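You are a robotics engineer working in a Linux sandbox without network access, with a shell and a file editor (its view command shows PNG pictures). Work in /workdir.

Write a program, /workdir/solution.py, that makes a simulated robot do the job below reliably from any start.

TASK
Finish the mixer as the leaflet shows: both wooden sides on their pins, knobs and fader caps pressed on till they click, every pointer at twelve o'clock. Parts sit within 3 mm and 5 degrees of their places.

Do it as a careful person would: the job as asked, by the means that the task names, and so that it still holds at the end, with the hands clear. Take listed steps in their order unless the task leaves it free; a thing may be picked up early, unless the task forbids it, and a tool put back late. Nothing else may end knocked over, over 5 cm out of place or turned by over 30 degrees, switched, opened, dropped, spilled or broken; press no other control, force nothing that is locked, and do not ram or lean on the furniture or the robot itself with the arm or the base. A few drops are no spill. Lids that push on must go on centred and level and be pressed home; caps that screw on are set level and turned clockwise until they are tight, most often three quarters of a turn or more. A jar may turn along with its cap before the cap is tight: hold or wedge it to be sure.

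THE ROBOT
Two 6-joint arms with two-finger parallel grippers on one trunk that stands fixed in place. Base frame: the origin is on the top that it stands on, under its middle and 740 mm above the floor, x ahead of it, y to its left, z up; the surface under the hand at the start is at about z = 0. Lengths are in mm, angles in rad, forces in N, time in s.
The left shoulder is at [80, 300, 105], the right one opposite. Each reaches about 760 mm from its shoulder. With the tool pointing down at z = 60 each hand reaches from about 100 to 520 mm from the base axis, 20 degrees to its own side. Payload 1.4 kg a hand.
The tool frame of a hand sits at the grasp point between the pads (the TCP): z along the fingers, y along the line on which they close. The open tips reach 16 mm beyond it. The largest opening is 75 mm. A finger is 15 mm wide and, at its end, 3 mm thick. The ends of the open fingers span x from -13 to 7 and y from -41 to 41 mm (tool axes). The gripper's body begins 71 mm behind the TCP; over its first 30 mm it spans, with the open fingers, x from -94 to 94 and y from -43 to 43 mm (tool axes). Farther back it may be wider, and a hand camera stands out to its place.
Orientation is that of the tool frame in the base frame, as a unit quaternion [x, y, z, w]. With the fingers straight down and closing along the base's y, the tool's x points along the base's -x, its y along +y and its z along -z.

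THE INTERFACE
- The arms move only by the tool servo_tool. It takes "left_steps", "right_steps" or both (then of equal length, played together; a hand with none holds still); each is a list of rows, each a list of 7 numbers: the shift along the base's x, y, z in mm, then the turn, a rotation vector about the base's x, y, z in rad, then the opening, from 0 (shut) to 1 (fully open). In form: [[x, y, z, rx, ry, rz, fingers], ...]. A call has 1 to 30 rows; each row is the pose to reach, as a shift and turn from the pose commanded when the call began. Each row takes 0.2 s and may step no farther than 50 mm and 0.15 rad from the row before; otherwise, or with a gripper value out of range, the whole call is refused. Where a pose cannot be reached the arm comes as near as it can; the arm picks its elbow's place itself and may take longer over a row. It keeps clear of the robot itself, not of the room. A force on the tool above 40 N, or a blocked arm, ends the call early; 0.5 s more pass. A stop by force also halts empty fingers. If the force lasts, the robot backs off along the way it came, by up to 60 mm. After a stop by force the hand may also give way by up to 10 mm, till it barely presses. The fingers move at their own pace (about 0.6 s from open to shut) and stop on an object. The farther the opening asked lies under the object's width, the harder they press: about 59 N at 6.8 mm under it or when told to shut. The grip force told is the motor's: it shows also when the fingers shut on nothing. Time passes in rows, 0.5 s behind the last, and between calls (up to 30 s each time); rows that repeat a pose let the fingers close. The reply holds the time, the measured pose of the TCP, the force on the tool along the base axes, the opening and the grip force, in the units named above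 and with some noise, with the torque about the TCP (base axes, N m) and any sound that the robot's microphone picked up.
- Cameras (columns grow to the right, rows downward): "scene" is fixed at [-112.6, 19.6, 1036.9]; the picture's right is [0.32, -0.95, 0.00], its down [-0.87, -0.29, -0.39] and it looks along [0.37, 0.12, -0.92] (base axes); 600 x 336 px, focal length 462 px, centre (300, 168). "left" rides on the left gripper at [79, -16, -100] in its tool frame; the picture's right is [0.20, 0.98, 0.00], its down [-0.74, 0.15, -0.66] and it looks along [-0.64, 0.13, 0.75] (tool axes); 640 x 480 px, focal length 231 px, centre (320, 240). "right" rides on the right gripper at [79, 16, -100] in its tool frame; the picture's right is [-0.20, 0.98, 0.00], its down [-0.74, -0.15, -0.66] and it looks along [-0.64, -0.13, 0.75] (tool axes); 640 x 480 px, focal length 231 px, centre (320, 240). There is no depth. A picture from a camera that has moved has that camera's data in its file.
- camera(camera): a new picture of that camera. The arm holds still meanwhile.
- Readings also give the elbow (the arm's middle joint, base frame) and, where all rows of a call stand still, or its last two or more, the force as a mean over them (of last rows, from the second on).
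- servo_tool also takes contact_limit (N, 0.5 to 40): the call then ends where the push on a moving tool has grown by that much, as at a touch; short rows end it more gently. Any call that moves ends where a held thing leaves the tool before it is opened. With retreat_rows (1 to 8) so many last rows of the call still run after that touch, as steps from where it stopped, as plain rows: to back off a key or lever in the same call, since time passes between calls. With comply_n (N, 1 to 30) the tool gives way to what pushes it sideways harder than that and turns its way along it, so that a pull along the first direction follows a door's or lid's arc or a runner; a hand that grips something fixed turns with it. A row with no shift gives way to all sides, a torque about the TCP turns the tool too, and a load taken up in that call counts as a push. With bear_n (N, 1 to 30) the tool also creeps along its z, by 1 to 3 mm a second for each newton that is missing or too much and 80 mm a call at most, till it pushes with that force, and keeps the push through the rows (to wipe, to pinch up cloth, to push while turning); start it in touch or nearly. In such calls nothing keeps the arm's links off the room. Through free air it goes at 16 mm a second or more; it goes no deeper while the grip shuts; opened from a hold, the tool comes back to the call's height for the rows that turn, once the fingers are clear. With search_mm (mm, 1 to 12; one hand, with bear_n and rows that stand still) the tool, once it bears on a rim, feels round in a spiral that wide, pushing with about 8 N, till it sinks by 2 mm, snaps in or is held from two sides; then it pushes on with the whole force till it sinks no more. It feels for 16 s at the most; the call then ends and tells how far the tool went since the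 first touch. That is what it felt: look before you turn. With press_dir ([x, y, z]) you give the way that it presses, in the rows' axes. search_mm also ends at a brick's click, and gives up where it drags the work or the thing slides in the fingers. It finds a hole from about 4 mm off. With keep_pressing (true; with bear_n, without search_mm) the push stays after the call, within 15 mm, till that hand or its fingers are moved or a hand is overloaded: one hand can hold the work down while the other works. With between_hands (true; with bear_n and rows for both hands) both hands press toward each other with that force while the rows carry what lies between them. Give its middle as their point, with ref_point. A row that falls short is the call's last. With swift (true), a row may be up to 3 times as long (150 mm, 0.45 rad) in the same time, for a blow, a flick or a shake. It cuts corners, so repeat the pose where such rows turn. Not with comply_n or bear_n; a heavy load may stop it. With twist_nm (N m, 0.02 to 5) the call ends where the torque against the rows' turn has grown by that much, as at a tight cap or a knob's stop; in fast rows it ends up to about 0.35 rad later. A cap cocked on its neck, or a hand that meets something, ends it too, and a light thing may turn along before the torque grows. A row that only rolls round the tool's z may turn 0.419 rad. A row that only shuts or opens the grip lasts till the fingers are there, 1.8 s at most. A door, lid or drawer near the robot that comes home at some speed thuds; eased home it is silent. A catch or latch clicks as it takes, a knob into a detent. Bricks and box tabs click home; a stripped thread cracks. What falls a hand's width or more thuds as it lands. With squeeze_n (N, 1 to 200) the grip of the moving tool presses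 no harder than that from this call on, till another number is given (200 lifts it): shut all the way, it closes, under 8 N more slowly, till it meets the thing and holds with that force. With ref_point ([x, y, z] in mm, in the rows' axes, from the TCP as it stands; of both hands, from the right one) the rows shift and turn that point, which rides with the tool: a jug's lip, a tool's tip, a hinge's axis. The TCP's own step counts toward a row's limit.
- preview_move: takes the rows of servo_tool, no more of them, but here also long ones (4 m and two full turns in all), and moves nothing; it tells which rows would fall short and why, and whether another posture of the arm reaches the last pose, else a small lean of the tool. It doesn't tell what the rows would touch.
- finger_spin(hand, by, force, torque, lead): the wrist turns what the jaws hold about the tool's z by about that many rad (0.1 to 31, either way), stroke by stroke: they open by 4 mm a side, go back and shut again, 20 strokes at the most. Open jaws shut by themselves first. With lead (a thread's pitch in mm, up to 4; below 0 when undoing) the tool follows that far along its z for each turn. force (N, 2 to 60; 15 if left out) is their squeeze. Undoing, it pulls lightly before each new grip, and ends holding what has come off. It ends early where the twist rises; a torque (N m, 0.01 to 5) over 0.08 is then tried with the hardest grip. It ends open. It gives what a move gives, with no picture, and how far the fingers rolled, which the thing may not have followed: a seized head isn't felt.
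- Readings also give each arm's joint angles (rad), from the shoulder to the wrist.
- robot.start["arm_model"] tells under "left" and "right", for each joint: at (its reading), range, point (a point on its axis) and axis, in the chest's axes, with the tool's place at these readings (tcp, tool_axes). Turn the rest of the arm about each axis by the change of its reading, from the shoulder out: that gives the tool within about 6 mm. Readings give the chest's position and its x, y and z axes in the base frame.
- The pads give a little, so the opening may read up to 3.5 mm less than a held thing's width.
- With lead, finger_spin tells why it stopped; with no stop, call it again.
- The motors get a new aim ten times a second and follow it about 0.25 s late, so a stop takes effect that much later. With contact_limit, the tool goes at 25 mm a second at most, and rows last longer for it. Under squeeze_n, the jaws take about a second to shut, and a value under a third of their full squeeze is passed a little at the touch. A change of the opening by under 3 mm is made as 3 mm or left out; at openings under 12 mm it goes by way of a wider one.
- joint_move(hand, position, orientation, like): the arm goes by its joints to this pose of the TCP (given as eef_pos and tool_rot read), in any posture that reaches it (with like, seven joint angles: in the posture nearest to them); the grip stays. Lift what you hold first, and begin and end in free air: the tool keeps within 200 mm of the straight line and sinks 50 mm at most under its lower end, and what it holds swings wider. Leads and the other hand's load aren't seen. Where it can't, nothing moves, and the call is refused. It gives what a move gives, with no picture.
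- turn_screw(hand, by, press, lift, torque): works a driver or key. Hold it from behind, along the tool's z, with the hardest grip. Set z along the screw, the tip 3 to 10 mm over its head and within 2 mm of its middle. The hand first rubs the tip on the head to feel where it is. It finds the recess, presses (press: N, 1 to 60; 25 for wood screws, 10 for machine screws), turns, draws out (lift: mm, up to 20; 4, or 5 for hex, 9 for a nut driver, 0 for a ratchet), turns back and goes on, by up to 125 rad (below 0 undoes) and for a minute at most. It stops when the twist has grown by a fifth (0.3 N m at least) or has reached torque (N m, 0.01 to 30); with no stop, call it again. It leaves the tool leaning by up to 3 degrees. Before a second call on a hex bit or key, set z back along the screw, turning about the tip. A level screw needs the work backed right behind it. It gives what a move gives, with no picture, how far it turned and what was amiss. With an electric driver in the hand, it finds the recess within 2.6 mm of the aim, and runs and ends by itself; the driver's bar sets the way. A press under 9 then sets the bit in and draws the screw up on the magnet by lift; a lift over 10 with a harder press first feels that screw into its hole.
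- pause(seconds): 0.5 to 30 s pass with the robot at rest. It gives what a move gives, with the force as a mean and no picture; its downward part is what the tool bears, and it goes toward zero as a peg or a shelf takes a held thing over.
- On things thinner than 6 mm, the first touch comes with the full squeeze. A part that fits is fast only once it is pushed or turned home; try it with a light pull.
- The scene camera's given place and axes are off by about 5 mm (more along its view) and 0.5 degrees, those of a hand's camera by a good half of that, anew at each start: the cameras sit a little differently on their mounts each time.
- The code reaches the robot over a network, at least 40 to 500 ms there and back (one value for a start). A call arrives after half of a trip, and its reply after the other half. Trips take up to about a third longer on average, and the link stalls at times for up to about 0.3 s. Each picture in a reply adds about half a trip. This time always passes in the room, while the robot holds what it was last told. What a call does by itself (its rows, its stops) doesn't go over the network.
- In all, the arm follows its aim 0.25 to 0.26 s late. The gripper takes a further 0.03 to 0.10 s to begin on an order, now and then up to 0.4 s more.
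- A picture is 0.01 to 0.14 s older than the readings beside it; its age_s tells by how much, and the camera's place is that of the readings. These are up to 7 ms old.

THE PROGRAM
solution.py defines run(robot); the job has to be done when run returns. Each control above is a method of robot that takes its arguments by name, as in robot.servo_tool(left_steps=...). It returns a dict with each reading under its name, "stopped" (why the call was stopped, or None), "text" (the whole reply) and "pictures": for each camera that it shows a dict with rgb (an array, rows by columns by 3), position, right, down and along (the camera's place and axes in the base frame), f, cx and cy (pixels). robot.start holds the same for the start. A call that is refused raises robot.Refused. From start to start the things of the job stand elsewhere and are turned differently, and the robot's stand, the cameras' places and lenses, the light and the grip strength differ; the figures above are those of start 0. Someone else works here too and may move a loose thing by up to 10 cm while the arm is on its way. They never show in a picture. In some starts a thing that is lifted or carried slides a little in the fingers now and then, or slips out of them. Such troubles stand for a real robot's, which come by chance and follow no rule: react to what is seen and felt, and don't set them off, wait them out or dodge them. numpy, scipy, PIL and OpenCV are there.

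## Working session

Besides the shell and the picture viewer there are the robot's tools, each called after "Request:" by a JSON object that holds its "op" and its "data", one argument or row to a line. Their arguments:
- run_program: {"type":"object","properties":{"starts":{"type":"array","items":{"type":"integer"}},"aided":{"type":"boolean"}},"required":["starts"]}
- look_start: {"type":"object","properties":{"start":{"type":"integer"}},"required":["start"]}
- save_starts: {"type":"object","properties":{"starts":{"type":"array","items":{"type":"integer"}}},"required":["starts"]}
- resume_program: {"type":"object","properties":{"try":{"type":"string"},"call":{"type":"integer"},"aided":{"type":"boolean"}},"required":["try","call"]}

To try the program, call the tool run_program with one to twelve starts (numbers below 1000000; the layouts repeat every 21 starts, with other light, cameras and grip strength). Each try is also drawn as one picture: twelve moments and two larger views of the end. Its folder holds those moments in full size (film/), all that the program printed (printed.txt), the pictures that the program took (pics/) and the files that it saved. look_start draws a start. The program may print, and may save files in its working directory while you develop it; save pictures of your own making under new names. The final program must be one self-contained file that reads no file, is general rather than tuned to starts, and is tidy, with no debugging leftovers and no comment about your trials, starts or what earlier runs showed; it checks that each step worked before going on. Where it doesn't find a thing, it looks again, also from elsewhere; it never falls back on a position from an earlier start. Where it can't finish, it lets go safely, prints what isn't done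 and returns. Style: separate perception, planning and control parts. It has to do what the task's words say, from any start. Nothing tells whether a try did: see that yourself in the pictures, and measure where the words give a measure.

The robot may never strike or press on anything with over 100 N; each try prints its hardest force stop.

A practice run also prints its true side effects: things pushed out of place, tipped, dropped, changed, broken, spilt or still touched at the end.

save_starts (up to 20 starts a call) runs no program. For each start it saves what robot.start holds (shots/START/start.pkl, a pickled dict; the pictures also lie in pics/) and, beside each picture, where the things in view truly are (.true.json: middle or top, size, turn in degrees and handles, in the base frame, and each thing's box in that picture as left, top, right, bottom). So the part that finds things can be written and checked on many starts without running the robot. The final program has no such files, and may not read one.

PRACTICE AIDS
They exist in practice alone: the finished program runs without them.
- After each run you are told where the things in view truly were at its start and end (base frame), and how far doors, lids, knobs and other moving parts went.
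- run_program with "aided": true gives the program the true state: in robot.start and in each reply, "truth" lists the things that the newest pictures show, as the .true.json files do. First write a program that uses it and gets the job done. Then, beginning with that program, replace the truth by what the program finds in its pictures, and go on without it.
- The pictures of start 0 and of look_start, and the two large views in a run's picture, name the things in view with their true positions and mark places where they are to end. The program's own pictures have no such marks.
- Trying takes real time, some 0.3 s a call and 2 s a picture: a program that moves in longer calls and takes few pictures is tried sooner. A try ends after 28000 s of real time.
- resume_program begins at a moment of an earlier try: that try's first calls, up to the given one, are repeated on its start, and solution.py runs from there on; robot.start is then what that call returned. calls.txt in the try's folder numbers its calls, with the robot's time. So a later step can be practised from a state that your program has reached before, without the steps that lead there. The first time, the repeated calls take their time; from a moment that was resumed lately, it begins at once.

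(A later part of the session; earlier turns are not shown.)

```bash
cd /workdir; sed -n '/^class Scene/,$p' src/d_percep.py; cat src/e_plan.py
```

```text
class Scene:
    """The loose parts, the mixer's slots, and a distance map of everything else on the table."""

    CELL, CORNER, CELLS = 8.0, np.array([-160.0, -960.0, 0.0]), (125, 240, 50)

    def __init__(self, calibration):
        self.calibration = calibration
        self.slots = [Slot(kind, *place) for kind in STEPS for place in kind.places]
        self.parts = []
        self.tints = {}
        self.clutter = np.full(self.CELLS, 500.0)

    def open_slots(self, kind):
        return [slot for slot in self.slots if slot.kind is kind and not slot.filled]

    def candidates(self, kind):
        """The best supported parts of a kind, one for each open slot."""
        parts = sorted((part for part in self.parts if part.kind is kind), key=lambda part: -part.support)
        return parts[:len(self.open_slots(kind))]

    def loose(self):
        return [part for kind in STEPS for part in self.candidates(kind)]

    def fitted(self):
        face = self.calibration.face()
        return [(slot.kind, face @ shift(slot.x, slot.y, slot.kind.seat)) for slot in self.slots if slot.filled]

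    def note_parts(self, view, target=None):
        """Update the loose parts from a view, which is aimed at the target if any. Returns those that it shows."""
        mixer = [apply(self.calibration.face(), lattice([-1, 1], [-1, 1], [-3, 14]) * [*FACE_HALF, 1])]
        blind = view.hand_mask | view.mask(mixer + [apply(pose, kind.corners) for kind, pose in self.fitted()], 4)
        shown = []
        for sighting in find_parts(view, self.tints[view.side], filter(self.open_slots, STEPS), blind):
            known = next(filter(sighting.overlaps, self.parts), None)
            if known is None:
                self.parts.append(known := Part(sighting.kind, sighting.pose, 0.0, np.inf))
            if known is target or sighting.doubt < 1.1 * known.doubt:
                known.pose, known.doubt = sighting.pose, sighting.doubt
            known.support = min(known.support + min((350 / sighting.doubt) ** 2, 2), 4)
            shown.append(known)
        blind |= view.mask([apply(part.pose, part.kind.corners) for part in shown if part.kind is SIDE_PANEL]
                           + [apply(self.calibration.face(), lattice([-1, 1], [-1, 1], [-48, 0]) * [*PLATE_HALF, 1])], 6)
        for part in [part for part in self.parts if part not in shown]:
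            pixels = view.project(apply(part.pose, part.kind.corners))
            if norm(part.pose[:3, 3] - view.pose[:3, 3]) < 300 and view.contains(pixels, 15).all():
                part.support -= 2 * (not blind[tuple(pixels.astype(int).T[::-1])].any())
        self.parts = [part for part in self.parts if part.support > 0]
        return shown

    def map_clutter(self, points):
        """Build the distance map from surface points; all that lies under one counts as solid."""
        points = points[(self._mixer_distance(points) > 25) & (body_clearance(points[:, None] * [1, 1, 0]) > 58)]
        for part in self.loose():
            points = points[solid_distance(points, part.pose, part.kind.half) > 22]
        edges = [low + self.CELL * np.arange(count + 1) for low, count in zip(self.CORNER, self.CELLS)]
        counts = np.histogramdd(points, edges)[0]
        labels, count = ndimage.label(counts >= 2, np.ones((3, 3, 3)))
        surface = (np.bincount(labels.ravel()) >= 30)[labels] & (labels > 0)
        solid = np.logical_or.accumulate(surface[..., ::-1], 2)[..., ::-1]
        if solid.any():
            self.clutter = ndimage.distance_transform_edt(~solid) * self.CELL

    def _mixer_distance(self, points):
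        return solid_distance(points, self.calibration.face() @ shift(z=-FACE_HEIGHT), np.r_[PLATE_HALF, 31])

    def clearance(self, points, ignore=None, fitting=False):
        """For each set of points, the gap to the nearest thing. A hand that fits a part may be on the mixer."""
        cells = np.moveaxis((points - self.CORNER) / self.CELL - 0.5, -1, 0)
        gaps = ndimage.map_coordinates(self.clutter, cells, order=1, mode="nearest").min(-1) / 2 - 3
        if not fitting:
            gaps = np.minimum(gaps, self._mixer_distance(points).min(-1))
        low, high = points.min(-2), points.max(-2)
        for kind, pose in self.fitted() + [(part.kind, part.pose) for part in self.loose() if part is not ignore]:
            corners = apply(pose, kind.corners)
            near = (low < corners.max(0) + 30).all(-1) & (high > corners.min(0) - 30).all(-1)
            distances = solid_distance(points[near], pose, kind.half, kind.form == "knob")
            gaps[near] = np.minimum(gaps[near], distances.min(-1))
        return gaps


# =============================================================================
# Planning
# =============================================================================

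LOOK_HEIGHT = 25.0          # of the hand over its grasp, for the last look at a part
LINE_UP_HEIGHT = 23.0       # of a held part over the faceplate, for the look that aims it
CARRY_HEIGHT = 105.0        # of a carried part over the table
RELAY_COST = 10.0
HIGH_RING = rad(np.linspace(90, -90, 7)), 290, 300, rad(30)     # swings, radius, height and pitch of a sweep
LOW_RING = rad(np.linspace(-90, 90, 6)), 200, 165, rad(8)


def ring_posture(swing, radius, z, pitch):
    """Joint angles that put the hand straight out from its base."""
    return inverse(turn(Z, swing) @ shift(radius, 0, z - arm_base(1)[Z, 3]) @ tool_attitude(0, pitch))


def sweep_postures(side, swings, *ring):
    return ring_posture(side * swings, *ring)


def parked(side):
    return ring_posture(1.2 * side, 220, 230, rad(25))


def tucked(q):
    """The same swing and roll, with the hand drawn in and up."""
    return np.r_[ring_posture(q[0], 235, 190, rad(18))[:5], q[5]]


@dataclass
class Grasps:
    """Ways to hold a kind of part: the tool's pose in the part's frame, the opening to take it with, and costs."""
    poses: np.ndarray
    openings: np.ndarray
    carry_costs: np.ndarray
    fit_costs: np.ndarray


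def grasps_of(kind):
    """Knobs and caps are held with the fingertips level with their undersides, sides by their top edge.

    A grasp that is askew or far off the middle will do to move a part, but not to fit it.
    """
    pitches, spares = rad([0, -12, 12, -24, 24, 34]), [18, 11]
    if kind is SIDE_PANEL:
        options, tips = lattice(rad([90, 270]), pitches, spares, [-15, 15, -45, 45, -75, 75]), kind.height - 10
    else:
        options, tips = lattice(rad(np.arange(0, 360, 15)), pitches, spares, [0]), 0
    heading, pitch, spare, offset = options.T
    attitude = tool_attitude(0, pitch)
    lowest = apply(attitude, finger_corners(0, 1).reshape(-1, 3))[..., Z].min(-1)
    pads = apply(attitude, [[0, 0, 9]])[:, 0, X]
    widths = np.ptp(apply(turn(Z, -heading), kind.corners)[..., Y], axis=-1).round()
    askew = (abs(np.sin(2 * heading)) > 0.1) & (kind.form == "cap")
    carry_costs = (pitch / rad(24)) ** 2 + (offset / 50) ** 2 + (widths > widths.min() + 2) + 3 * askew + 2 * (spare < 18)
    fit_costs = np.where(askew | (abs(offset) > 20), np.inf, (np.maximum(pitch, 0) / rad(12)) ** 2 + 3 * (offset > 0))
    poses = turn(Z, heading) @ shift(offset - pads, 0, tips - lowest) @ attitude
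    return Grasps(poses, widths + spare, carry_costs, fit_costs)


GRASPS = {kind: grasps_of(kind) for kind in STEPS}


@dataclass
class Move:
    """One arm takes a part to its slot, or else to a free place on the table from which it can get there."""
    side: int
    part: Part
    choice: int                 # which of the grasps
    cost: float
    slot: Slot
    flip: float = 0.0           # the part's turn on the slot; symmetric parts go on either way round
    place: np.ndarray = None

    def __post_init__(self):
        self.kind = self.part.kind
        self.grasp, self.opening = GRASPS[self.kind].poses[self.choice], GRASPS[self.kind].openings[self.choice]


def marks_in_view(eye, tools):
    """How many of the faceplate's marks the camera sees past the fingers, at tool poses in its frame."""
    rays = apply(invert(tools), MARKS) - eye[:3, 3]
    directions = rays @ eye[:3, :3]
    framed = (abs(directions[..., :2]) < directions[..., 2:] * [1.3, 0.98]).all(-1)
    at_fingers = eye[:3, 3] + rays * (eye[X, 3] - FINGER_FRONT) / np.maximum(-rays[..., :1], 1e-3)
    hidden = (at_fingers[..., Z] < 30) & (abs(at_fingers[..., Y]) < 14 + 0.45 * abs(FINGERTIP - at_fingers[..., Z]))
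    return (framed & ~hidden & (norm(rays) < 240)).sum(-1)


class Planner:
    """Chooses arms, grasps and paths. Costs grow as the hand nears a thing or a joint nears its limit."""

    def __init__(self, scene):
        self.scene, self.calibration = scene, scene.calibration
        self.sides = []
        self.setbacks = []      # (side, tool pose) where something went wrong

    # ---- Single poses and paths ----

    def clearance(self, side, q, opening, load=np.zeros((0, 3)), **options):
        """For each posture, the arm's gap to the nearest thing. The load is given as points in the tool frame."""
        points = np.concatenate([apply(forward(q), np.vstack([hand_points(opening, side), load])), wrist_points(q)], -2)
        points = apply(arm_base(side), points)
        true_points = apply(self.calibration.tool(side, q) @ invert(arm_base(side) @ forward(q)), points)
        return np.minimum(self.scene.clearance(true_points, **options), body_clearance(points) / 2 + 5)

    def costs(self, side, tools, openings, lift, **options):
        """The cost of working at each tool pose and lifting straight up from it."""
        q = self.calibration.joints(side, tools)
        margins = np.minimum(joint_margin(q), joint_margin(self.calibration.joints(side, shift(z=lift) @ tools)))
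        gaps = np.full(len(tools), -np.inf)
        for opening in np.unique(openings):
            chosen = (margins > 0.04) & (openings == opening)
            if chosen.any():
                gaps[chosen] = self.clearance(side, q[chosen], opening, **options)
        costs = (np.maximum(0.15 - margins, 0) / 0.06) ** 2 + (np.maximum(10 - gaps, 0) / 3) ** 2
        for setback in (tool for arm, tool in self.setbacks if arm == side):
            difference = to_twist(invert(setback) @ tools)
            near = norm(difference[:, 3:]) < 15
            costs += near * (4 * (norm(difference[:, :3]) < 0.35) + 30 * (norm(difference[:, :3]) < 0.1))
        return np.where(gaps > 0, costs, np.inf)

    def above(self, side, tool, rise, opening):
        """Joint angles that far over a tool pose, leaning and shifted as little as reach and room allow."""
        out = tool[:2, 3] - arm_base(side)[:2, 3]
        radial = turn(Z, np.arctan2(out[Y], out[X]))
        lean, outward = lattice(rad(np.arange(-12, 41, 4)), [0, 20, 45, -15, -30, -50, -80, -120]).T
        moves = radial @ shift(outward, 0, rise) @ turn(Y, -lean) @ invert(radial)
        q = self.calibration.joints(side, shift(*tool[:3, 3]) @ moves @ shift(*-tool[:3, 3]) @ tool)
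        q = np.clip(q[np.isfinite(q).all(-1)], JOINT_LOW + 0.05, JOINT_HIGH - 0.05)
        errors = to_twist(invert(shift(z=rise) @ tool) @ self.calibration.tool(side, q))
        too_low = np.maximum(tool[Z, 3] + rise - self.calibration.tool(side, q)[:, Z, 3], 0)
        return q[np.argmin(10 * norm(errors[:, :3]) + norm(errors[:, 3:]) / 10 + too_low / 2
                           + np.maximum(12 - self.clearance(side, q, opening), 0))]

    def climb(self, side, tool, rise, opening):
        """Joint waypoints from just over a tool pose up to that far over it."""
        return [self.calibration.joints(side, shift(z=LOOK_HEIGHT) @ tool),
                *(self.above(side, tool, step, opening) for step in np.arange(rise, 50, -40)[::-1])]

    def route(self, side, start, goal, opening, load=np.zeros((0, 3))):
        """Joint waypoints to the goal: straight if that is clear, else by way of tucked postures."""
        routes, ends = [], np.array([start, goal])
        rolled = np.c_[ends[:, :5], ends[::-1, 5]]
        for vias in ([], [tucked(goal)], [tucked(start)], [tucked(start), tucked(goal)], [rolled[0]], [rolled[1]],
                     [tucked(start), tucked(rolled[1])], [tucked(rolled[0]), tucked(goal)]):
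            stops = [start, *vias, goal]
            q = np.vstack([np.linspace(a, b, 16) for a, b in zip(stops, stops[1:])])
            lowest = apply(self.calibration.tool(side, q), np.vstack([hand_points(opening, side), load]))[..., Z].min(-1)
            gaps = np.minimum(self.clearance(side, q, opening, load), lowest - 20)
            routes.append((min(gaps.min(), 22, gaps[0] - 3, gaps[-1] - 3) - len(vias), stops[1:]))
        return max(routes, key=lambda route: route[0])[1]

    def calibration_postures(self, side, count=7):
        """Postures that differ as much as possible and show the faceplate from near by."""
        middle = self.calibration.face()[:3, 3]
        out = middle - arm_base(side)[:3, 3]
        options = lattice(rad([-80, -40, 0, 40, 80]), rad([0, 15, 30, 50]), [180, 230], [-50, 0, 50], [-50, 0, 50])
        tools = tool_attitude(np.arctan2(out[Y], out[X]) + options[:, 0], options[:, 1])
        cameras = tools @ camera_mount(side)
        sight = cameras[:, :3, :3] @ [0, -0.485, 0.875]
        tools[:, :3, 3] = middle + options[:, [3, 4, 2]] * [1, 1, 0] - options[:, 2:3] * sight - cameras[:, :3, 3]
        q = self.calibration.joints(side, tools)
        hands = apply(tools, hand_points(0, side))
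        usable = (joint_margin(q) > 0.1) & (hands[..., X].max(-1) < middle[X] + 100) & (hands[..., Z].min(-1) > 100)
        usable[usable] = self.clearance(side, q[usable], 0) > 15 if usable.any() else False
        options, q = options[usable], q[usable]
        if len(q) < count:
            return []
        chosen = [np.argmin(abs(options) @ [100, 100, 1, 0.7, 0.7])]
        while len(chosen) < count:
            chosen.append(np.argmax(norm((q[:, None] - q[chosen]) * [2, 1, 1, 1, 1, 0.5]).min(1)))
        return [q[chosen[0]], *sorted(q[chosen[1:]], key=lambda posture: posture[5])]

    # ---- Whole moves ----

    def pick_costs(self, side, part, poses=None, chosen=slice(None)):
        """The cost of each grasp on a part where it stands, or at each of other poses."""
        grasps = GRASPS[part.kind]
        tools = (part.pose if poses is None else poses[:, None]) @ grasps.poses[chosen]
        openings = np.broadcast_to(grasps.openings[chosen], tools.shape[:-2])
        costs = self.costs(side, tools.reshape(-1, 4, 4), openings.ravel(), LOOK_HEIGHT, ignore=part)
        return costs.reshape(openings.shape) + grasps.carry_costs[chosen]

    def fit_costs(self, side, slot):
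        """The cost of fitting a part with each grasp, and the flip that goes with it."""
        kind, grasps = slot.kind, GRASPS[slot.kind]
        flips, costs = np.arange(0, 6, kind.period), []
        openings = np.minimum(grasps.openings, grasps.openings.min() + 10)
        for flip in flips:
            tools = shift(slot.x, slot.y, kind.seat) @ turn(Z, flip) @ grasps.poses
            lift = LINE_UP_HEIGHT - kind.seat
            marks = marks_in_view(self.calibration.eye(side), shift(z=lift) @ tools)
            costs.append(self.costs(side, self.calibration.face() @ tools, openings, lift, fitting=True)
                         + grasps.fit_costs + (np.maximum(70 - marks, 0) / 20) ** 2)
        return np.min(costs, 0), flips[np.argmin(costs, 0)]

    def free_place(self, part, putting, taking=None):
        """A clear place near the mixer to stand a part on, with its cost.

        Putting and taking each give a side and a cost for each grasp; the grasp to put it with is returned too.
        """
        kind, face = part.kind, self.calibration.face()
        spots = lattice(np.arange(100, 460, 20), np.arange(-700, 700, 20), [0])
        spots = spots[self.scene.clearance(spots[:, None], ignore=part) > 38]
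        for side, _ in filter(None, (putting, taking)):
            spots = spots[norm(spots - arm_base(side)[:3, 3]) < 490]
        spots = spots[np.argsort(norm(spots - face[:3, 3]))[:75:3]]
        poses = (shift(*spots.T)[:, None] @ turn(Z, rad(np.arange(0, 360, 30)))).reshape(-1, 4, 4)
        body = lattice([-1, 1], np.linspace(-1, 1, 11), [0.3, 2]) * kind.half
        poses = poses[self.scene.clearance(apply(poses, body), ignore=part) > 22]
        if not len(poses):
            return np.inf, None, None
        total, grasps = norm(poses[:, :3, 3] - face[:3, 3]) / 100, []
        for side, costs in filter(None, (putting, taking)):
            chosen = np.argsort(costs)[:3]
            table = self.pick_costs(side, part, poses, chosen) + costs[chosen]
            total = total + table.min(1)
            grasps.append(chosen[table.argmin(1)])
        return total.min(), poses[total.argmin()], grasps[0][total.argmin()]

    def next_move(self, parts, slots, busy_side):
        """The move to make first, in the cheapest way of bringing these parts to these slots; or None."""
        picks = np.array([[self.pick_costs(side, part) for side in self.sides] for part in parts])
        fits, flips = np.moveaxis([[self.fit_costs(side, slot) for side in self.sides] for slot in slots], 2, 0)
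        picks += 0.5 * (np.array(self.sides) != busy_side)[:, None]
        direct = picks[:, None] + fits
        relayed = picks.min((1, 2))[:, None] + fits.min((1, 2)) + RELAY_COST
        best = np.minimum(direct.min((2, 3)), relayed)
        for i, j in sorted(zip(*linear_sum_assignment(np.minimum(best, 1e3))), key=lambda pair: best[pair]):
            arm, grasp = np.unravel_index(direct[i, j].argmin(), picks[i].shape)
            moves = [Move(self.sides[arm], parts[i], grasp, direct[i, j, arm, grasp], slots[j], flips[j, arm, grasp])]
            if relayed[i, j] < moves[0].cost:
                giver, taker = picks[i].min(1).argmin(), fits[j].min(1).argmin()
                cost, place, grasp = self.free_place(parts[i], (self.sides[giver], picks[i, giver]),
                                                     (self.sides[taker], fits[j, taker]))
                if place is not None:
                    moves.append(Move(self.sides[giver], parts[i], grasp, cost + RELAY_COST, slots[j], place=place))
            move = min(moves, key=lambda move: move.cost)
            if move.cost < np.inf:
                return move
        return None
```

```bash
cd /workdir; cat src/f_control.py src/g_job.py
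```

```text
# =============================================================================
# Control
# =============================================================================

class Fault(Exception):
    """A step did not go as planned."""


class Arm:
    """One arm: its latest readings, and the pose from which its next move is counted."""

    ROW_SHIFT, ROW_TURN, ROWS_PER_CALL = 46.0, 0.14, 22
    FRICTION_BAND = np.array([7, 13, -11, 8, -9, 8]) * 1e-3
    JOINT_STIFFNESS = 85e3      # of shoulder and elbow, in N mm per rad

    def __init__(self, robot, name, calibration):
        self.robot, self.name, self.side, self.calibration = robot, name, SIDES[name], calibration
        self._read(robot.start)
        self.aim, self.grip = forward(self.q), self.opening

    def _read(self, reply):
        a = reply[f"{self.name}_joint angles"]
        tool = forward([-self.side * a[0], a[1], a[3], a[4], self.side * (a[5] - np.pi / 2), self.side * a[6]])
        tool[:3, 3] = np.array(reply[f"{self.name}_eef_pos"]) - arm_base(self.side)[:3, 3]
        self.q = inverse(tool)
        self.opening = reply[f"{self.name}_opening"]
        self.reply = reply  #DBG

    @property
    def tool(self):
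        return self.calibration.tool(self.side, self.q)

    def joints(self, tool, heights=0.0):
        return self.calibration.joints(self.side, shift(z=heights) @ tool)

    def _poses(self, waypoints):
        """Tool poses through the waypoints, by straight lines in joint space, one for each row."""
        if joint_margin(waypoints).min() < -0.02:
            raise Fault("a pose is out of reach")
        last, poses = inverse(self.aim), []
        for q in np.clip(waypoints, JOINT_LOW + 0.01, JOINT_HIGH - 0.01):
            for count in itertools.count(1):
                line = forward(np.linspace(last, q, count + 1))
                steps = to_twist(invert(line[:-1]) @ line[1:])
                if norm(steps[:, :3]).max() < self.ROW_TURN and norm(steps[:, 3:]).max() < self.ROW_SHIFT:
                    break
            last = q
            poses += list(line[1:])
        return np.array(poses)

    def _rows(self, poses):
        turns = Rotation.from_matrix(poses[:, :3, :3] @ self.aim[:3, :3].T).as_rotvec()
        rows = np.c_[poses[:, :3, 3] - self.aim[:3, 3], turns, np.full(len(poses), self.grip / FULL_OPENING)]
        return {f"{self.name}_steps": rows.tolist()}

    def can_reach(self, waypoints):
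        """Whether the robot itself agrees to go there."""
        rows = self._rows(self._poses(np.atleast_2d(waypoints))[-self.ROWS_PER_CALL:])
        return self.robot.preview_move(**rows)["text"].startswith("every row is in reach")

    def move(self, waypoints, grip=None):
        """Run through joint waypoints. Returns what was heard on the way."""
        self.grip = self.grip if grip is None else min(grip, FULL_OPENING)
        poses, heard = self._poses(np.atleast_2d(waypoints)), ""
        for chunk in np.split(poses, range(len(poses) - self.ROWS_PER_CALL, 0, -self.ROWS_PER_CALL)[::-1]):
            try:
                reply = self.robot.servo_tool(**self._rows(chunk))
            except self.robot.Refused as refusal:
                raise Fault(str(refusal))
            self._read(reply)
            self.aim = chunk[-1]
            heard += reply.get("heard") or ""
            if reply.get("heard") or reply["stopped"]: log("  heard", reply.get("heard"), "stopped", reply["stopped"])  #DBG
            if reply["stopped"] or "out of reach" in reply["text"]:
                log(reply["text"][:300].replace("\n", " | "))  #DBG
                self.aim = forward(self.q)
                raise Fault(reply["stopped"] or "the arm fell short")
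        return heard

        self.move([inverse(self.aim)] * 2, opening)

    def _shaken(self, path, strengths):
        """A joint path with a to-and-fro on top that keeps the joints from sticking."""
        if joint_margin(path).min() < 0:
            raise Fault("a pose is out of reach")
        shaken = path + ((-1.0) ** np.arange(len(strengths)) * strengths)[:, None] * self.FRICTION_BAND
        return np.vstack([np.clip(shaken, JOINT_LOW, JOINT_HIGH), path[-1]])

    def settle(self, waypoints, grip=None):
        """Move through free air; a fading shake then brings the joints to the middle of their friction and play."""
        waypoints = np.atleast_2d(waypoints)
        self.move(np.vstack([waypoints, self._shaken(waypoints[-1:], np.linspace(3, 0.5, 12))]), grip)
        self.aim = forward(self.q)

    def lower(self, tool, heights):
        """Shake the tool down through these heights over a pose. Returns the height that it got to."""
        strengths = np.r_[2.2, 1.8, np.full(len(heights), 1.3)][:len(heights)]
        self.move(self._shaken(self.joints(tool, np.r_[heights, [heights[-1]] * 3]), np.r_[strengths, 1.2, 0.9, 0.6]))
        return self.tool[Z, 3] - tool[Z, 3]

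    def touch_down(self, tool):
        """Lower the tool toward a pose until it rests on something. Returns at what height over the pose."""
        for heights in ([21, 17, 13, 9, 6, 3, 0, -2, -4], [-6, -8], [-10, -12]):
            height = self.lower(tool, heights)
            if height > heights[-1] + 2:
                return height
        raise Fault("the table was not felt")

    def press(self, tool, force):
        """Push on what stops the tool at a pose, by aiming as far under it as the joints give. True at a click."""
        frames = np.array(link_frames(self.q))
        depth = 3 + force * (norm(frames[1:3, :2, 3] - frames[-1, :2, 3]) ** 2).sum() / self.JOINT_STIFFNESS
        start = self.calibration.tool(self.side, inverse(self.aim))[Z, 3] - tool[Z, 3]
        return "snap" in self.move(self.joints(tool, np.r_[np.linspace(start, -depth, 9)[1:], -depth]))

    def ease_off(self):
        self.move([self.q] * 2)

    def look(self):
        picture = self.robot.camera(camera=self.name)["pictures"][self.name]
        return View(picture, self.side, self.q, self.opening, self.calibration)


# =============================================================================
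# The job
# =============================================================================

NUDGES = ((0, 0), (0, 0), (1.2, 0), (-1.2, 0), (0, 1.2), (0, -1.2), (2.4, 0), (-2.4, 0))    # of each try, tool axes
PRESS_FORCES = (13, 20, 27)


class Job:
    """Surveys the table, then brings the parts to their slots in the leaflet's order."""

    def __init__(self, robot):
        self.calibration = Calibration()
        self.scene = Scene(self.calibration)
        self.planner = Planner(self.scene)
        self.arms = {side: Arm(robot, name, self.calibration) for name, side in SIDES.items()}
        self.arm = self.arms[SIDES["left"]]
        self.hold = None
        self.face_views = []        # (view, the faceplate's pose in its camera's frame)

    # ---- Getting about ----

    def route(self, goal, opening=None):
        load = self.hold.points if self.hold else np.zeros((0, 3))
        return self.planner.route(self.arm.side, self.arm.q, goal, opening or self.arm.opening, load)

    def climb(self, tool):
        """Waypoints from just over a tool pose up to where the hand and its load can travel."""
        rise = CARRY_HEIGHT - (apply(tool, self.hold.points)[:, Z].min() if self.hold else tool[Z, 3] - FINGERTIP)
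        return self.planner.climb(self.arm.side, tool, max(rise, 51), self.arm.opening)

    def park(self):
        self.arm.move(self.route(parked(self.arm.side)))

    def use(self, side):
        if side != self.arm.side:
            self.park()
            self.arm = self.arms[side]

    def view_from(self, q):
        self.arm.settle(self.route(q), grip=0)
        return self.arm.look()

    # ---- Looking ----

    def survey(self):
        """Find the mixer, calibrate the arms on it, and map the parts and the clutter."""
        for arm in self.arms.values():
            arm.move([ring_posture(arm.q[0], *HIGH_RING[1:]), parked(arm.side)], grip=0)
        high, low = {}, {}
        for side, arm in self.arms.items():
            for views, sweep in ((high, HIGH_RING), (low, LOW_RING)):
                views[side] = []
                for q in sweep_postures(side, *sweep):
                    arm.settle(q)
                    views[side].append(arm.look())
            arm.move(parked(side))
        mixer = find_mixer(sum([*low.values(), *high.values()], []))
        if mixer is None:
            raise Fault("the mixer was not found")
        self.calibration.set_mixer(mixer)
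        log("mixer", mixer[:2, 3], np.degrees(yaw_of(mixer)))  #DBG
        self.planner.sides = [side for side in self.arms if self.calibrate(side)]
        if not self.planner.sides:
            raise Fault("no arm could be calibrated")
        sweeps = [views[side] for side in self.planner.sides for views in (high, low)]
        views = sum(sweeps, []) + [view for view, _ in self.face_views if view.side in self.planner.sides]
        for view in views:
            view.locate(self.calibration)
        self.scene.tints = {side: table_tint(low[side]) for side in self.planner.sides}
        for view in views:
            self.scene.note_parts(view)
        self.scene.map_clutter(np.vstack([stereo_points(*pair) for sweep in sweeps for pair in zip(sweep, sweep[1:])]))
        log("sides", self.planner.sides, "parts", [len(self.scene.candidates(k)) for k in STEPS], len(self.scene.parts))  #DBG

    def calibrate(self, side):
        """Look at the faceplate from many postures. True if enough of the views showed it."""
        fixes = 0
        scores = []  #DBG
        for q in self.planner.calibration_postures(side):
            self.use(side)
            view, face = self.view_from(q), self.calibration.face()
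            fix = track_face(view, face)
            if fix.score < 60 or not fixes:
                fix = better_fix(fix, search_face(view, face, 60, rad(np.arange(-10, 11, 2)), rad(np.linspace(-5, 5, 5))))
            scores.append(round(fix.score))  #DBG
            if fix.score > 25:
                self.face_views.append((view, self.calibration.note_face(side, view.q, fix.pose, fix.covariance)))
                fixes += 1
        log("calibrated", side, scores)  #DBG
        return fixes >= 4

    def read_face(self, view):
        """The faceplate's pose in the base frame as this view has it; the mixer may have been moved."""
        face = self.calibration.face()
        fix = better_fix(track_face(view, face), search_face(view, face, 130, rad(np.arange(-45, 46, 3)), [0]))
        offset = invert(face) @ view.pose @ fix.pose
        log("  face", round(fix.score), tw(offset))  #DBG
        if fix.score < 18:
            raise Fault("the faceplate was not recognised")
        if norm(offset[:2, 3]) > 6 or abs(yaw_of(offset)) > rad(2.5):
            self.calibration.set_mixer(face @ offset)
        seen = self.calibration.note_face(view.side, view.q, fix.pose, fix.covariance)
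        view.locate(self.calibration)
        return view.pose @ seen

    def sight(self, part):
        """A view that shows a loose part, which is brought up to date by it."""
        view = self.arm.look()
        if part not in self.scene.note_parts(view, part):
            self.scene.parts = [other for other in self.scene.parts if other is not part]
            raise Fault("it is not where it was seen")
        return view

    def look_around(self, kind):
        """Search the table until enough parts of a kind are known."""
        for sweep in (LOW_RING, None, HIGH_RING):
            for side in sorted(self.planner.sides, key=lambda side: side != self.arm.side):
                self.use(side)
                for q in sweep_postures(side, *sweep) if sweep else self.planner.calibration_postures(side):
                    self.scene.note_parts(self.view_from(q))
                    if len(self.scene.candidates(kind)) == len(self.scene.open_slots(kind)):
                        return

    def find_levers(self, kind):
        for slot in self.scene.open_slots(kind):
            slot.y = find_lever([(view, view.pose @ seen) for view, seen in self.face_views], slot.x)
        log("levers", [round(slot.y, 1) for slot in self.scene.open_slots(kind)])  #DBG

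    # ---- Taking a part ----

    def inspect(self, move):
        """Look at the move's part from above, and plan the move again on what that shows."""
        self.use(move.side)
        hover = self.planner.above(move.side, move.part.pose @ move.grasp, 105, move.opening)
        self.arm.settle(self.route(hover, move.opening), move.opening)
        before = move.part.pose  #DBG
        self.sight(move.part)
        log("  hover", tw(invert(before) @ move.part.pose))  #DBG
        return self.planner.next_move([move.part], [move.slot], move.side)

    def pick(self, move):
        arm, part, kind = self.arm, move.part, move.kind
        planned = part.pose @ move.grasp
        descent = self.climb(planned)[::-1]
        arm.move(self.route(descent[0], move.opening), move.opening)
        if not arm.can_reach([*descent, arm.joints(planned, -4)]):
            self.planner.setbacks += [(move.side, planned)] * 2
            raise Fault("the robot's body is in the way")
        arm.settle(descent)
        expected = part.pose
        part.pose, share = fit_standing(self.sight(part), kind, part.pose)
        part.pose = part.pose @ turn(Z, np.round(yaw_of(invert(part.pose) @ expected) / kind.period) * kind.period)
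        change = invert(expected) @ part.pose
        log("  close", round(share, 2), tw(change))  #DBG
        if norm(change[:2, 3]) > 8 or abs(yaw_of(change)) > rad(20):
            raise Fault("it has moved")
        tool = part.pose @ move.grasp
        height = arm.lower(tool, np.linspace(22, 0, 8)) if kind is SIDE_PANEL else arm.touch_down(tool)
        log("  down", tw(invert(tool) @ arm.tool), "h", round(height, 1))  #DBG
        if height > (4 if kind is SIDE_PANEL else 9):
            self.planner.setbacks.append((move.side, tool))
            raise Fault("the fingers landed on something")
        if kind is not SIDE_PANEL:
            self.calibration.note_touch(arm.side, arm.q, invert(move.grasp)[:3, 3], 0, 1.5)
        arm.set_grip(0)
        log("  grip", arm.opening)  #DBG
        if not 2 * kind.half[X] - 4 < arm.opening < np.ptp(apply(invert(move.grasp), kind.corners)[:, Y]) + 2.5:
            arm.set_grip(move.opening)
            self.planner.setbacks.append((move.side, tool))
            raise Fault("it was not gripped")
        self.scene.parts.remove(part)
        self.hold = Hold(move, self.calibration, invert(move.grasp))
        arm.move(self.climb(tool))

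    def release(self, opening):
        self.arm.set_grip(opening)
        self.hold = None

    def put_down(self, place):
        move, arm = self.hold.move, self.arm
        tool = place @ invert(self.hold.in_tool)
        descent = self.climb(tool)[::-1]
        arm.settle(self.route(descent[0]) + descent)
        height = arm.touch_down(tool)
        log("  put down", place[:2, 3], round(height, 1))  #DBG
        self.release(move.opening)
        self.scene.parts.append(Part(move.kind, place, 4.0, 300.0))
        arm.move(self.climb(tool))

    # ---- Fitting a part ----

    def line_up(self, place):
        """Hover with the part over a place on the faceplate. Returns the tool pose that would put it there."""
        tool = self.calibration.face() @ place @ invert(self.hold.in_tool)
        for _ in range(3):
            self.arm.settle(self.arm.joints(tool, LINE_UP_HEIGHT))
            view = self.arm.look()
            face = self.read_face(view)
            self.hold.follow(view)
            tool = face @ place @ invert(self.hold.in_tool)
            error = to_twist(invert(shift(z=LINE_UP_HEIGHT) @ tool) @ self.arm.tool)
            log("  lined up", tw(from_twist(error)))  #DBG
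            if norm(error[3:5]) < 3.5 and norm(error[:3]) < rad(3):
                return tool
        raise Fault("it could not be lined up")

    def engage(self, slot, place):
        """Start the part on its pins, shaft or lever. Returns the tool pose that puts it level with the faceplate."""
        arm, kind = self.arm, slot.kind
        for nudge in NUDGES:
            tool, start = self.line_up(place) @ shift(*nudge), LINE_UP_HEIGHT
            if kind is SIDE_PANEL:
                start, outward = -12, self.calibration.face()[:3, X] * 2 * np.sign(slot.x)
                if arm.lower(shift(*outward) @ tool, np.linspace(19, start, 9)) > start + 5:
                    log("  caught on the edge")  #DBG
                    continue
            steps = np.r_[np.arange(start - kind.entry - 2, 3.5, -2), 3:-5:-1, -6, -8]
            miss = arm.lower(tool, kind.entry + steps) - kind.entry
            log("  engage", nudge, round(miss, 1), tw(invert(tool) @ arm.tool)[3:5])  #DBG
            if miss < -4:
                return tool
            if kind is not SIDE_PANEL and abs(miss) > 1:
                self.hold.deepen(miss)
        raise Fault("it would not go on")

    def fit(self, move):
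        arm, slot, kind = self.arm, move.slot, move.kind
        if not self.hold.measure(arm.look()):
            raise Fault("it was not seen in the fingers")
        place = shift(slot.x, slot.y) @ turn(Z, move.flip)
        seated = self.calibration.face() @ place @ shift(z=kind.seat) @ invert(self.hold.in_tool)
        arm.move(self.route(self.climb(seated)[-1]))
        seated = shift(z=kind.seat) @ self.engage(slot, place)
        clicked = False
        for force in PRESS_FORCES:
            clicked = arm.press(seated, force)
            log("  press", force, clicked, tw(invert(seated) @ arm.tool), arm.reply[arm.name + "_wrist_force"])  #DBG
            if clicked:
                break
        arm.ease_off()
        log("  eased", tw(invert(seated) @ arm.tool))  #DBG
        if clicked:
            self.calibration.note_touch(arm.side, arm.q, self.hold.in_tool[:3, 3], FACE_HEIGHT + kind.seat, 0.6)
        self.release(arm.opening + 10)
        slot.filled = True
        arm.settle(arm.joints(seated, [10, 20, 30]))
        view = arm.look()
        face = self.read_face(view)
        self.face_views.append((view, invert(view.pose) @ face))
        home = face @ place @ shift(z=kind.seat)
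        pose, share = fit_standing(view, kind, home)
        log("  check", round(share, 2), tw(invert(home) @ pose))  #DBG
        arm.move(self.climb(seated)[1:])

    # ---- The leaflet's steps ----

    def recover(self):
        """Get the hand empty and up in free air."""
        arm = self.arm
        if self.hold and arm.opening < 2 * self.hold.kind.half[X] - 5:
            self.hold = None
        if arm.tool[Z, 3] < 110:
            arm.move(self.climb(arm.tool))
        if self.hold:
            move = self.hold.move
            costs = np.where(np.arange(len(GRASPS[move.kind].poses)) == move.choice, 0, np.inf)
            self.put_down(self.planner.free_place(move.part, (move.side, costs))[1])

    def complete(self, kind):
        """Fill the slots of one kind of part."""
        if kind.form == "cap":
            self.find_levers(kind)
        searches = 0
        for _ in range(3 * len(kind.places) + 6):
            parts, slots = self.scene.candidates(kind), self.scene.open_slots(kind)
            if not slots:
                return
            try:
                move = self.planner.next_move(parts, slots, self.arm.side) if parts else None
                if move is None:
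                    if searches == 2:
                        return
                    searches += 1
                    log("looking around for", kind.name)  #DBG
                    self.look_around(kind)
                    continue
                log(kind.name, describe(move), self.arm.reply["clock"])  #DBG
                move = self.inspect(move)
                if move and move.side == self.arm.side:
                    log("  ->", describe(move))  #DBG
                    self.pick(move)
                    if move.place is None:
                        self.fit(move)
                    else:
                        self.put_down(move.place)
            except Fault as fault:
                print(f"{kind.name}: {fault}")
                self.recover()


def run(robot):
    job = Job(robot)
    start_log(job, robot)  #DBG
    try:
        job.survey()
        for kind in STEPS:
            job.complete(kind)
        job.park()
    except Fault as fault:
        print(f"Stopped: {fault}")
    finally: end_log(job)  #DBG
    missing = [slot.kind.name for slot in job.scene.slots if not slot.filled]
    print("Not fitted: " + ", ".join(missing) if missing else "The mixer is finished.")
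```

```bash
cd /workdir; cat dev/log.py dev/base.py dev/brief.py; ls tmp/*.py runs
```

```text
import pickle,traceback
np.set_printoptions(precision=1,suppress=True,linewidth=170)
LOG=[]; REC=[]; PICS=[0]
def log(*a):
    t=" ".join(str(x) for x in a); LOG.append(f"{PICS[0]:03d} {t}")
def tw(p): return (to_twist(p)*[57.3,57.3,57.3,1,1,1]).round(1)+0
def describe(m): return f"{'L' if m.side>0 else 'R'} at {m.part.pose[:2,3].round()} pitch {np.degrees(np.arcsin(-m.grasp[Z,X])):.0f} open {m.opening:.0f} cost {m.cost:.1f} slot {m.slot.x:.0f} {'RELAY' if m.place is not None else ''}"
def start_log(job,robot):
    global print
    pr=print
    def print(*a): log("!!",*a); pr(*a)
    def counted(f):
        def g(**k):
            PICS[0]+=1; return f(**k)
        return g
    class R:
        Refused=robot.Refused; start=robot.start
        servo_tool=staticmethod(counted(robot.servo_tool)); camera=staticmethod(counted(robot.camera)); preview_move=staticmethod(counted(robot.preview_move))
    for a in job.arms.values(): a.robot=R
    look=Arm.look
    def rec(self):
        v=look(self); h=job.hold
        REC.append(dict(call=PICS[0],side=v.side,q=v.q,opening=v.opening,f=v.focal,centre=v.centre,state=job.calibration.state.copy(),hold=None if h is None else (STEPS.index(h.kind),h.in_camera.copy()),
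                        parts=[(STEPS.index(p.kind),p.pose,p.support,p.doubt) for p in job.scene.parts],filled=[(s.filled,s.y) for s in job.scene.slots]))
        return v
    Arm.look=rec
def end_log(job):
    log("end",job.arm.reply["clock"],traceback.format_exc()[-1500:])
    open("log.txt","w").write("\n".join(LOG)+"\n")
    pickle.dump(dict(rec=REC,tints=job.scene.tints,cov=job.calibration.covariance,clutter=np.packbits(job.scene.clutter==0),sides=job.planner.sides),open("rec.pkl","wb"))
import glob
for _f in sorted(glob.glob('/workdir/src/[a-f]*_*.py')): exec(compile(open(_f).read(),_f,'exec'))
import pickle,time,sys
log=lambda *a:None
tw=lambda p:(to_twist(p)*[57.3,57.3,57.3,1,1,1]).round(1)+0
np.set_printoptions(precision=2,suppress=True,linewidth=170)
from PIL import Image
def load(run):
    views,truth,st,cov=pickle.load(open(f'/workdir/runs/{run}/survey.pkl','rb')); cal=Calibration(); cal.state,cal.covariance=st,cov
    out=[]
    for tag,p,side,q,op in views:
        v=View(p,side,q,op,cal); v.tag=tag; out.append(v)
    return out,truth,cal
def grid(ims,cols,out='/workdir/tmp/a.png',s=1):
    ims=[np.asarray(i) for i in ims]; ims=[np.dstack([i]*3) if i.ndim==2 else i for i in ims]
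    h=max(i.shape[0] for i in ims); w=max(i.shape[1] for i in ims)
    ims=[np.pad(i,((0,h-i.shape[0]),(0,w-i.shape[1]),(0,0))) for i in ims]; ims+=[0*ims[0]]*(-len(ims)%cols)
    im=np.vstack([np.hstack(ims[i:i+cols]) for i in range(0,len(ims),cols)]).astype(np.uint8)
    if s!=1: im=cv2.resize(im,None,fx=s,fy=s,interpolation=cv2.INTER_AREA if s<1 else cv2.INTER_CUBIC)
    Image.fromarray(im).save(out)
class Rec:
    def __init__(s,run):
        s.run=run; d=pickle.load(open(f'/workdir/runs/{run}/rec.pkl','rb')); s.d=d; s.rec={r['call']:r for r in d['rec']}; s.tints=d['tints']
        for r,f in zip(d['rec'],sorted(glob.glob(f'/workdir/runs/{run}/pics/*.png'),key=lambda f:int(f.split('/')[-1].split('_')[0]))[3:]): r['file']=f
    def get(s,call):
        r=s.rec[call]; cal=Calibration(); cal.state=r['state']; cal.covariance=s.d['cov'].copy()
        rgb=np.array(Image.open(r['file']).convert('RGB'))
        v=View(dict(rgb=rgb,f=r['f'],cx=r['centre'][0],cy=r['centre'][1]),r['side'],r['q'],r['opening'],cal); v.call=call
        sc=Scene(cal); sc.tints=s.tints; sc.parts=[Part(STEPS[k],p,su,do) for k,p,su,do in r['parts']]
        for sl,(f,y) in zip(sc.slots,r['filled']): sl.filled,sl.y=f,y
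        v.hold=None if r['hold'] is None else (STEPS[r['hold'][0]],r['hold'][1])
        return v,sc
def draw(v,items=(),box=None,s=1,text=None):
    im=cv2.resize(v.rgb,None,fx=s,fy=s,interpolation=cv2.INTER_CUBIC)
    for k,p,c in items:
        cv2.polylines(im,[np.int32((v.silhouette(apply(p,k.corners))*s-.5)*8)],True,c,1,cv2.LINE_AA,3)
        if k.form!='side': cv2.polylines(im,[np.int32((v.project(apply(p,marking(k)[0][[0,-1]]))*s-.5)*8)],False,c,1,cv2.LINE_AA,3)
    if box is not None:
        x,y,r=[int(b*s) for b in box]; im=np.pad(im,((r,r),(r,r),(0,0)))[max(y,0):max(y,0)+2*r,max(x,0):max(x,0)+2*r].copy()
    cv2.putText(im,str(text or v.call),(3,14),0,.5,(255,255,0)); return im
import sys,re,glob
def brief(f):
    out=[]; cur=''
    for l in open(f):
        l=re.sub(' +',' ',l.strip()).replace('[ ','[').replace(' ]',']'); n,_,t=l.partition(' '); w=t.split(' ')
        v=[float(x) for x in re.findall(r'-?\d+\.?\d*',t[t.rfind('['):])] if '[' in t else []
        if ' at [' in t and w[0]!='->': out.append(cur); cur=f'{n} {w[0]}'; last=t; continue
        if w[0]=='->': cur+=' '+re.sub(r'at |open |cost |slot |\.(?=[ \]])','',t[3:]).replace('pitch ','p')
        elif w[0]=='hover': cur+=f' hov{v[2:5]}' if abs(v[2])>12 or max(map(abs,v[3:5]))>5 else ''
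        elif w[0]=='close': cur+=f' close{w[1]}{v[2:]}' if float(w[1])<.8 or abs(v[2])>10 or max(map(abs,v[3:]))>2.5 else ''
        elif w[0]=='down': cur+=f' h{w[-1]}'
        elif w[0]=='grip': pass
        elif w[0]=='hold':
            sh=[float(x) for x in re.findall(r'\d+\.?\d*',t[:t.index(']')])]
            cur+=f' hold{sh}{v}' if max(sh)<.7 or max(map(abs,v[:3]))>2.5 or max(map(abs,v[3:]))>1.8 else ''
        elif w[0]=='face': cur+=f' face{w[1]}{v}' if int(w[1])<50 or max(map(abs,v[3:]))>2.5 else ''
        elif w[0]=='lined': cur+=f' lined{v}' if max(map(abs,v[3:]))>3 else ''
        elif w[0]=='engage': cur+=' e'+t[t.index(')')+2:].split(' ')[0]
        elif w[0]=='heard': cur+='' if t=='heard snap stopped None' else ' <'+t+'>'
        elif w[0]=='press': cur+=f' P{w[1]}'+('' if w[2]=='True' else 'x')
        elif w[0]=='eased': cur+=f' tilt{(v[0]**2+v[1]**2)**.5:.1f} z{v[5]}'
        elif w[0]=='check': cur+=f' chk{w[1]} {v[2]}° {v[3]} {v[4]}'+(f' z{v[5]}' if v[5] else '')
        elif w[0] in('mixer','calibrated','sides','levers','end','looking'): out.append(cur); cur=n+' '+t
        else: cur+=' | '+t[:230]
    return "\n".join(o for o in out+[cur] if o)
for a in sys.argv[1:]:
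    for f in sorted(glob.glob(f'/workdir/runs/{a}/log.txt')): print('==',f.split('/')[3]); print(brief(f))
tmp/b1.py
tmp/b2.py
tmp/c1.py
tmp/c9.py
tmp/d1.py
tmp/d2.py
tmp/f1.py
tmp/k1.py
tmp/k10.py
tmp/k2.py
tmp/k9.py
tmp/l1.py
tmp/l2.py
tmp/l3.py
tmp/l4.py
tmp/l5.py
tmp/lay.py
tmp/m1.py
tmp/m2.py
tmp/montage.py
tmp/o1.py
tmp/o2.py
tmp/p1.py
tmp/p2.py
tmp/p3.py
tmp/p4.py
tmp/q1.py
tmp/q2.py
tmp/q3.py
tmp/q4.py
tmp/q5.py
tmp/st1.py
tmp/tab.py
tmp/tab2.py
tmp/tri.py
tmp/v1.py
tmp/v2.py
tmp/v3.py
tmp/v4.py
tmp/v5.py
tmp/v6.py
tmp/x13.py
tmp/z1.py

runs:
003_start5
004_start0
005_start13
006_start13
007_start0
007_start13
008_start13
009_start13
010_start0
010_start13
011_start0
011_start13
011_start7
012_start13
013_start0
013_start1
013_start16
013_start2
013_start3
013_start4
013_start6
013_start9
014_start0
015_start0
015_start1
016_start0
016_start1
017_start0
017_start13
```

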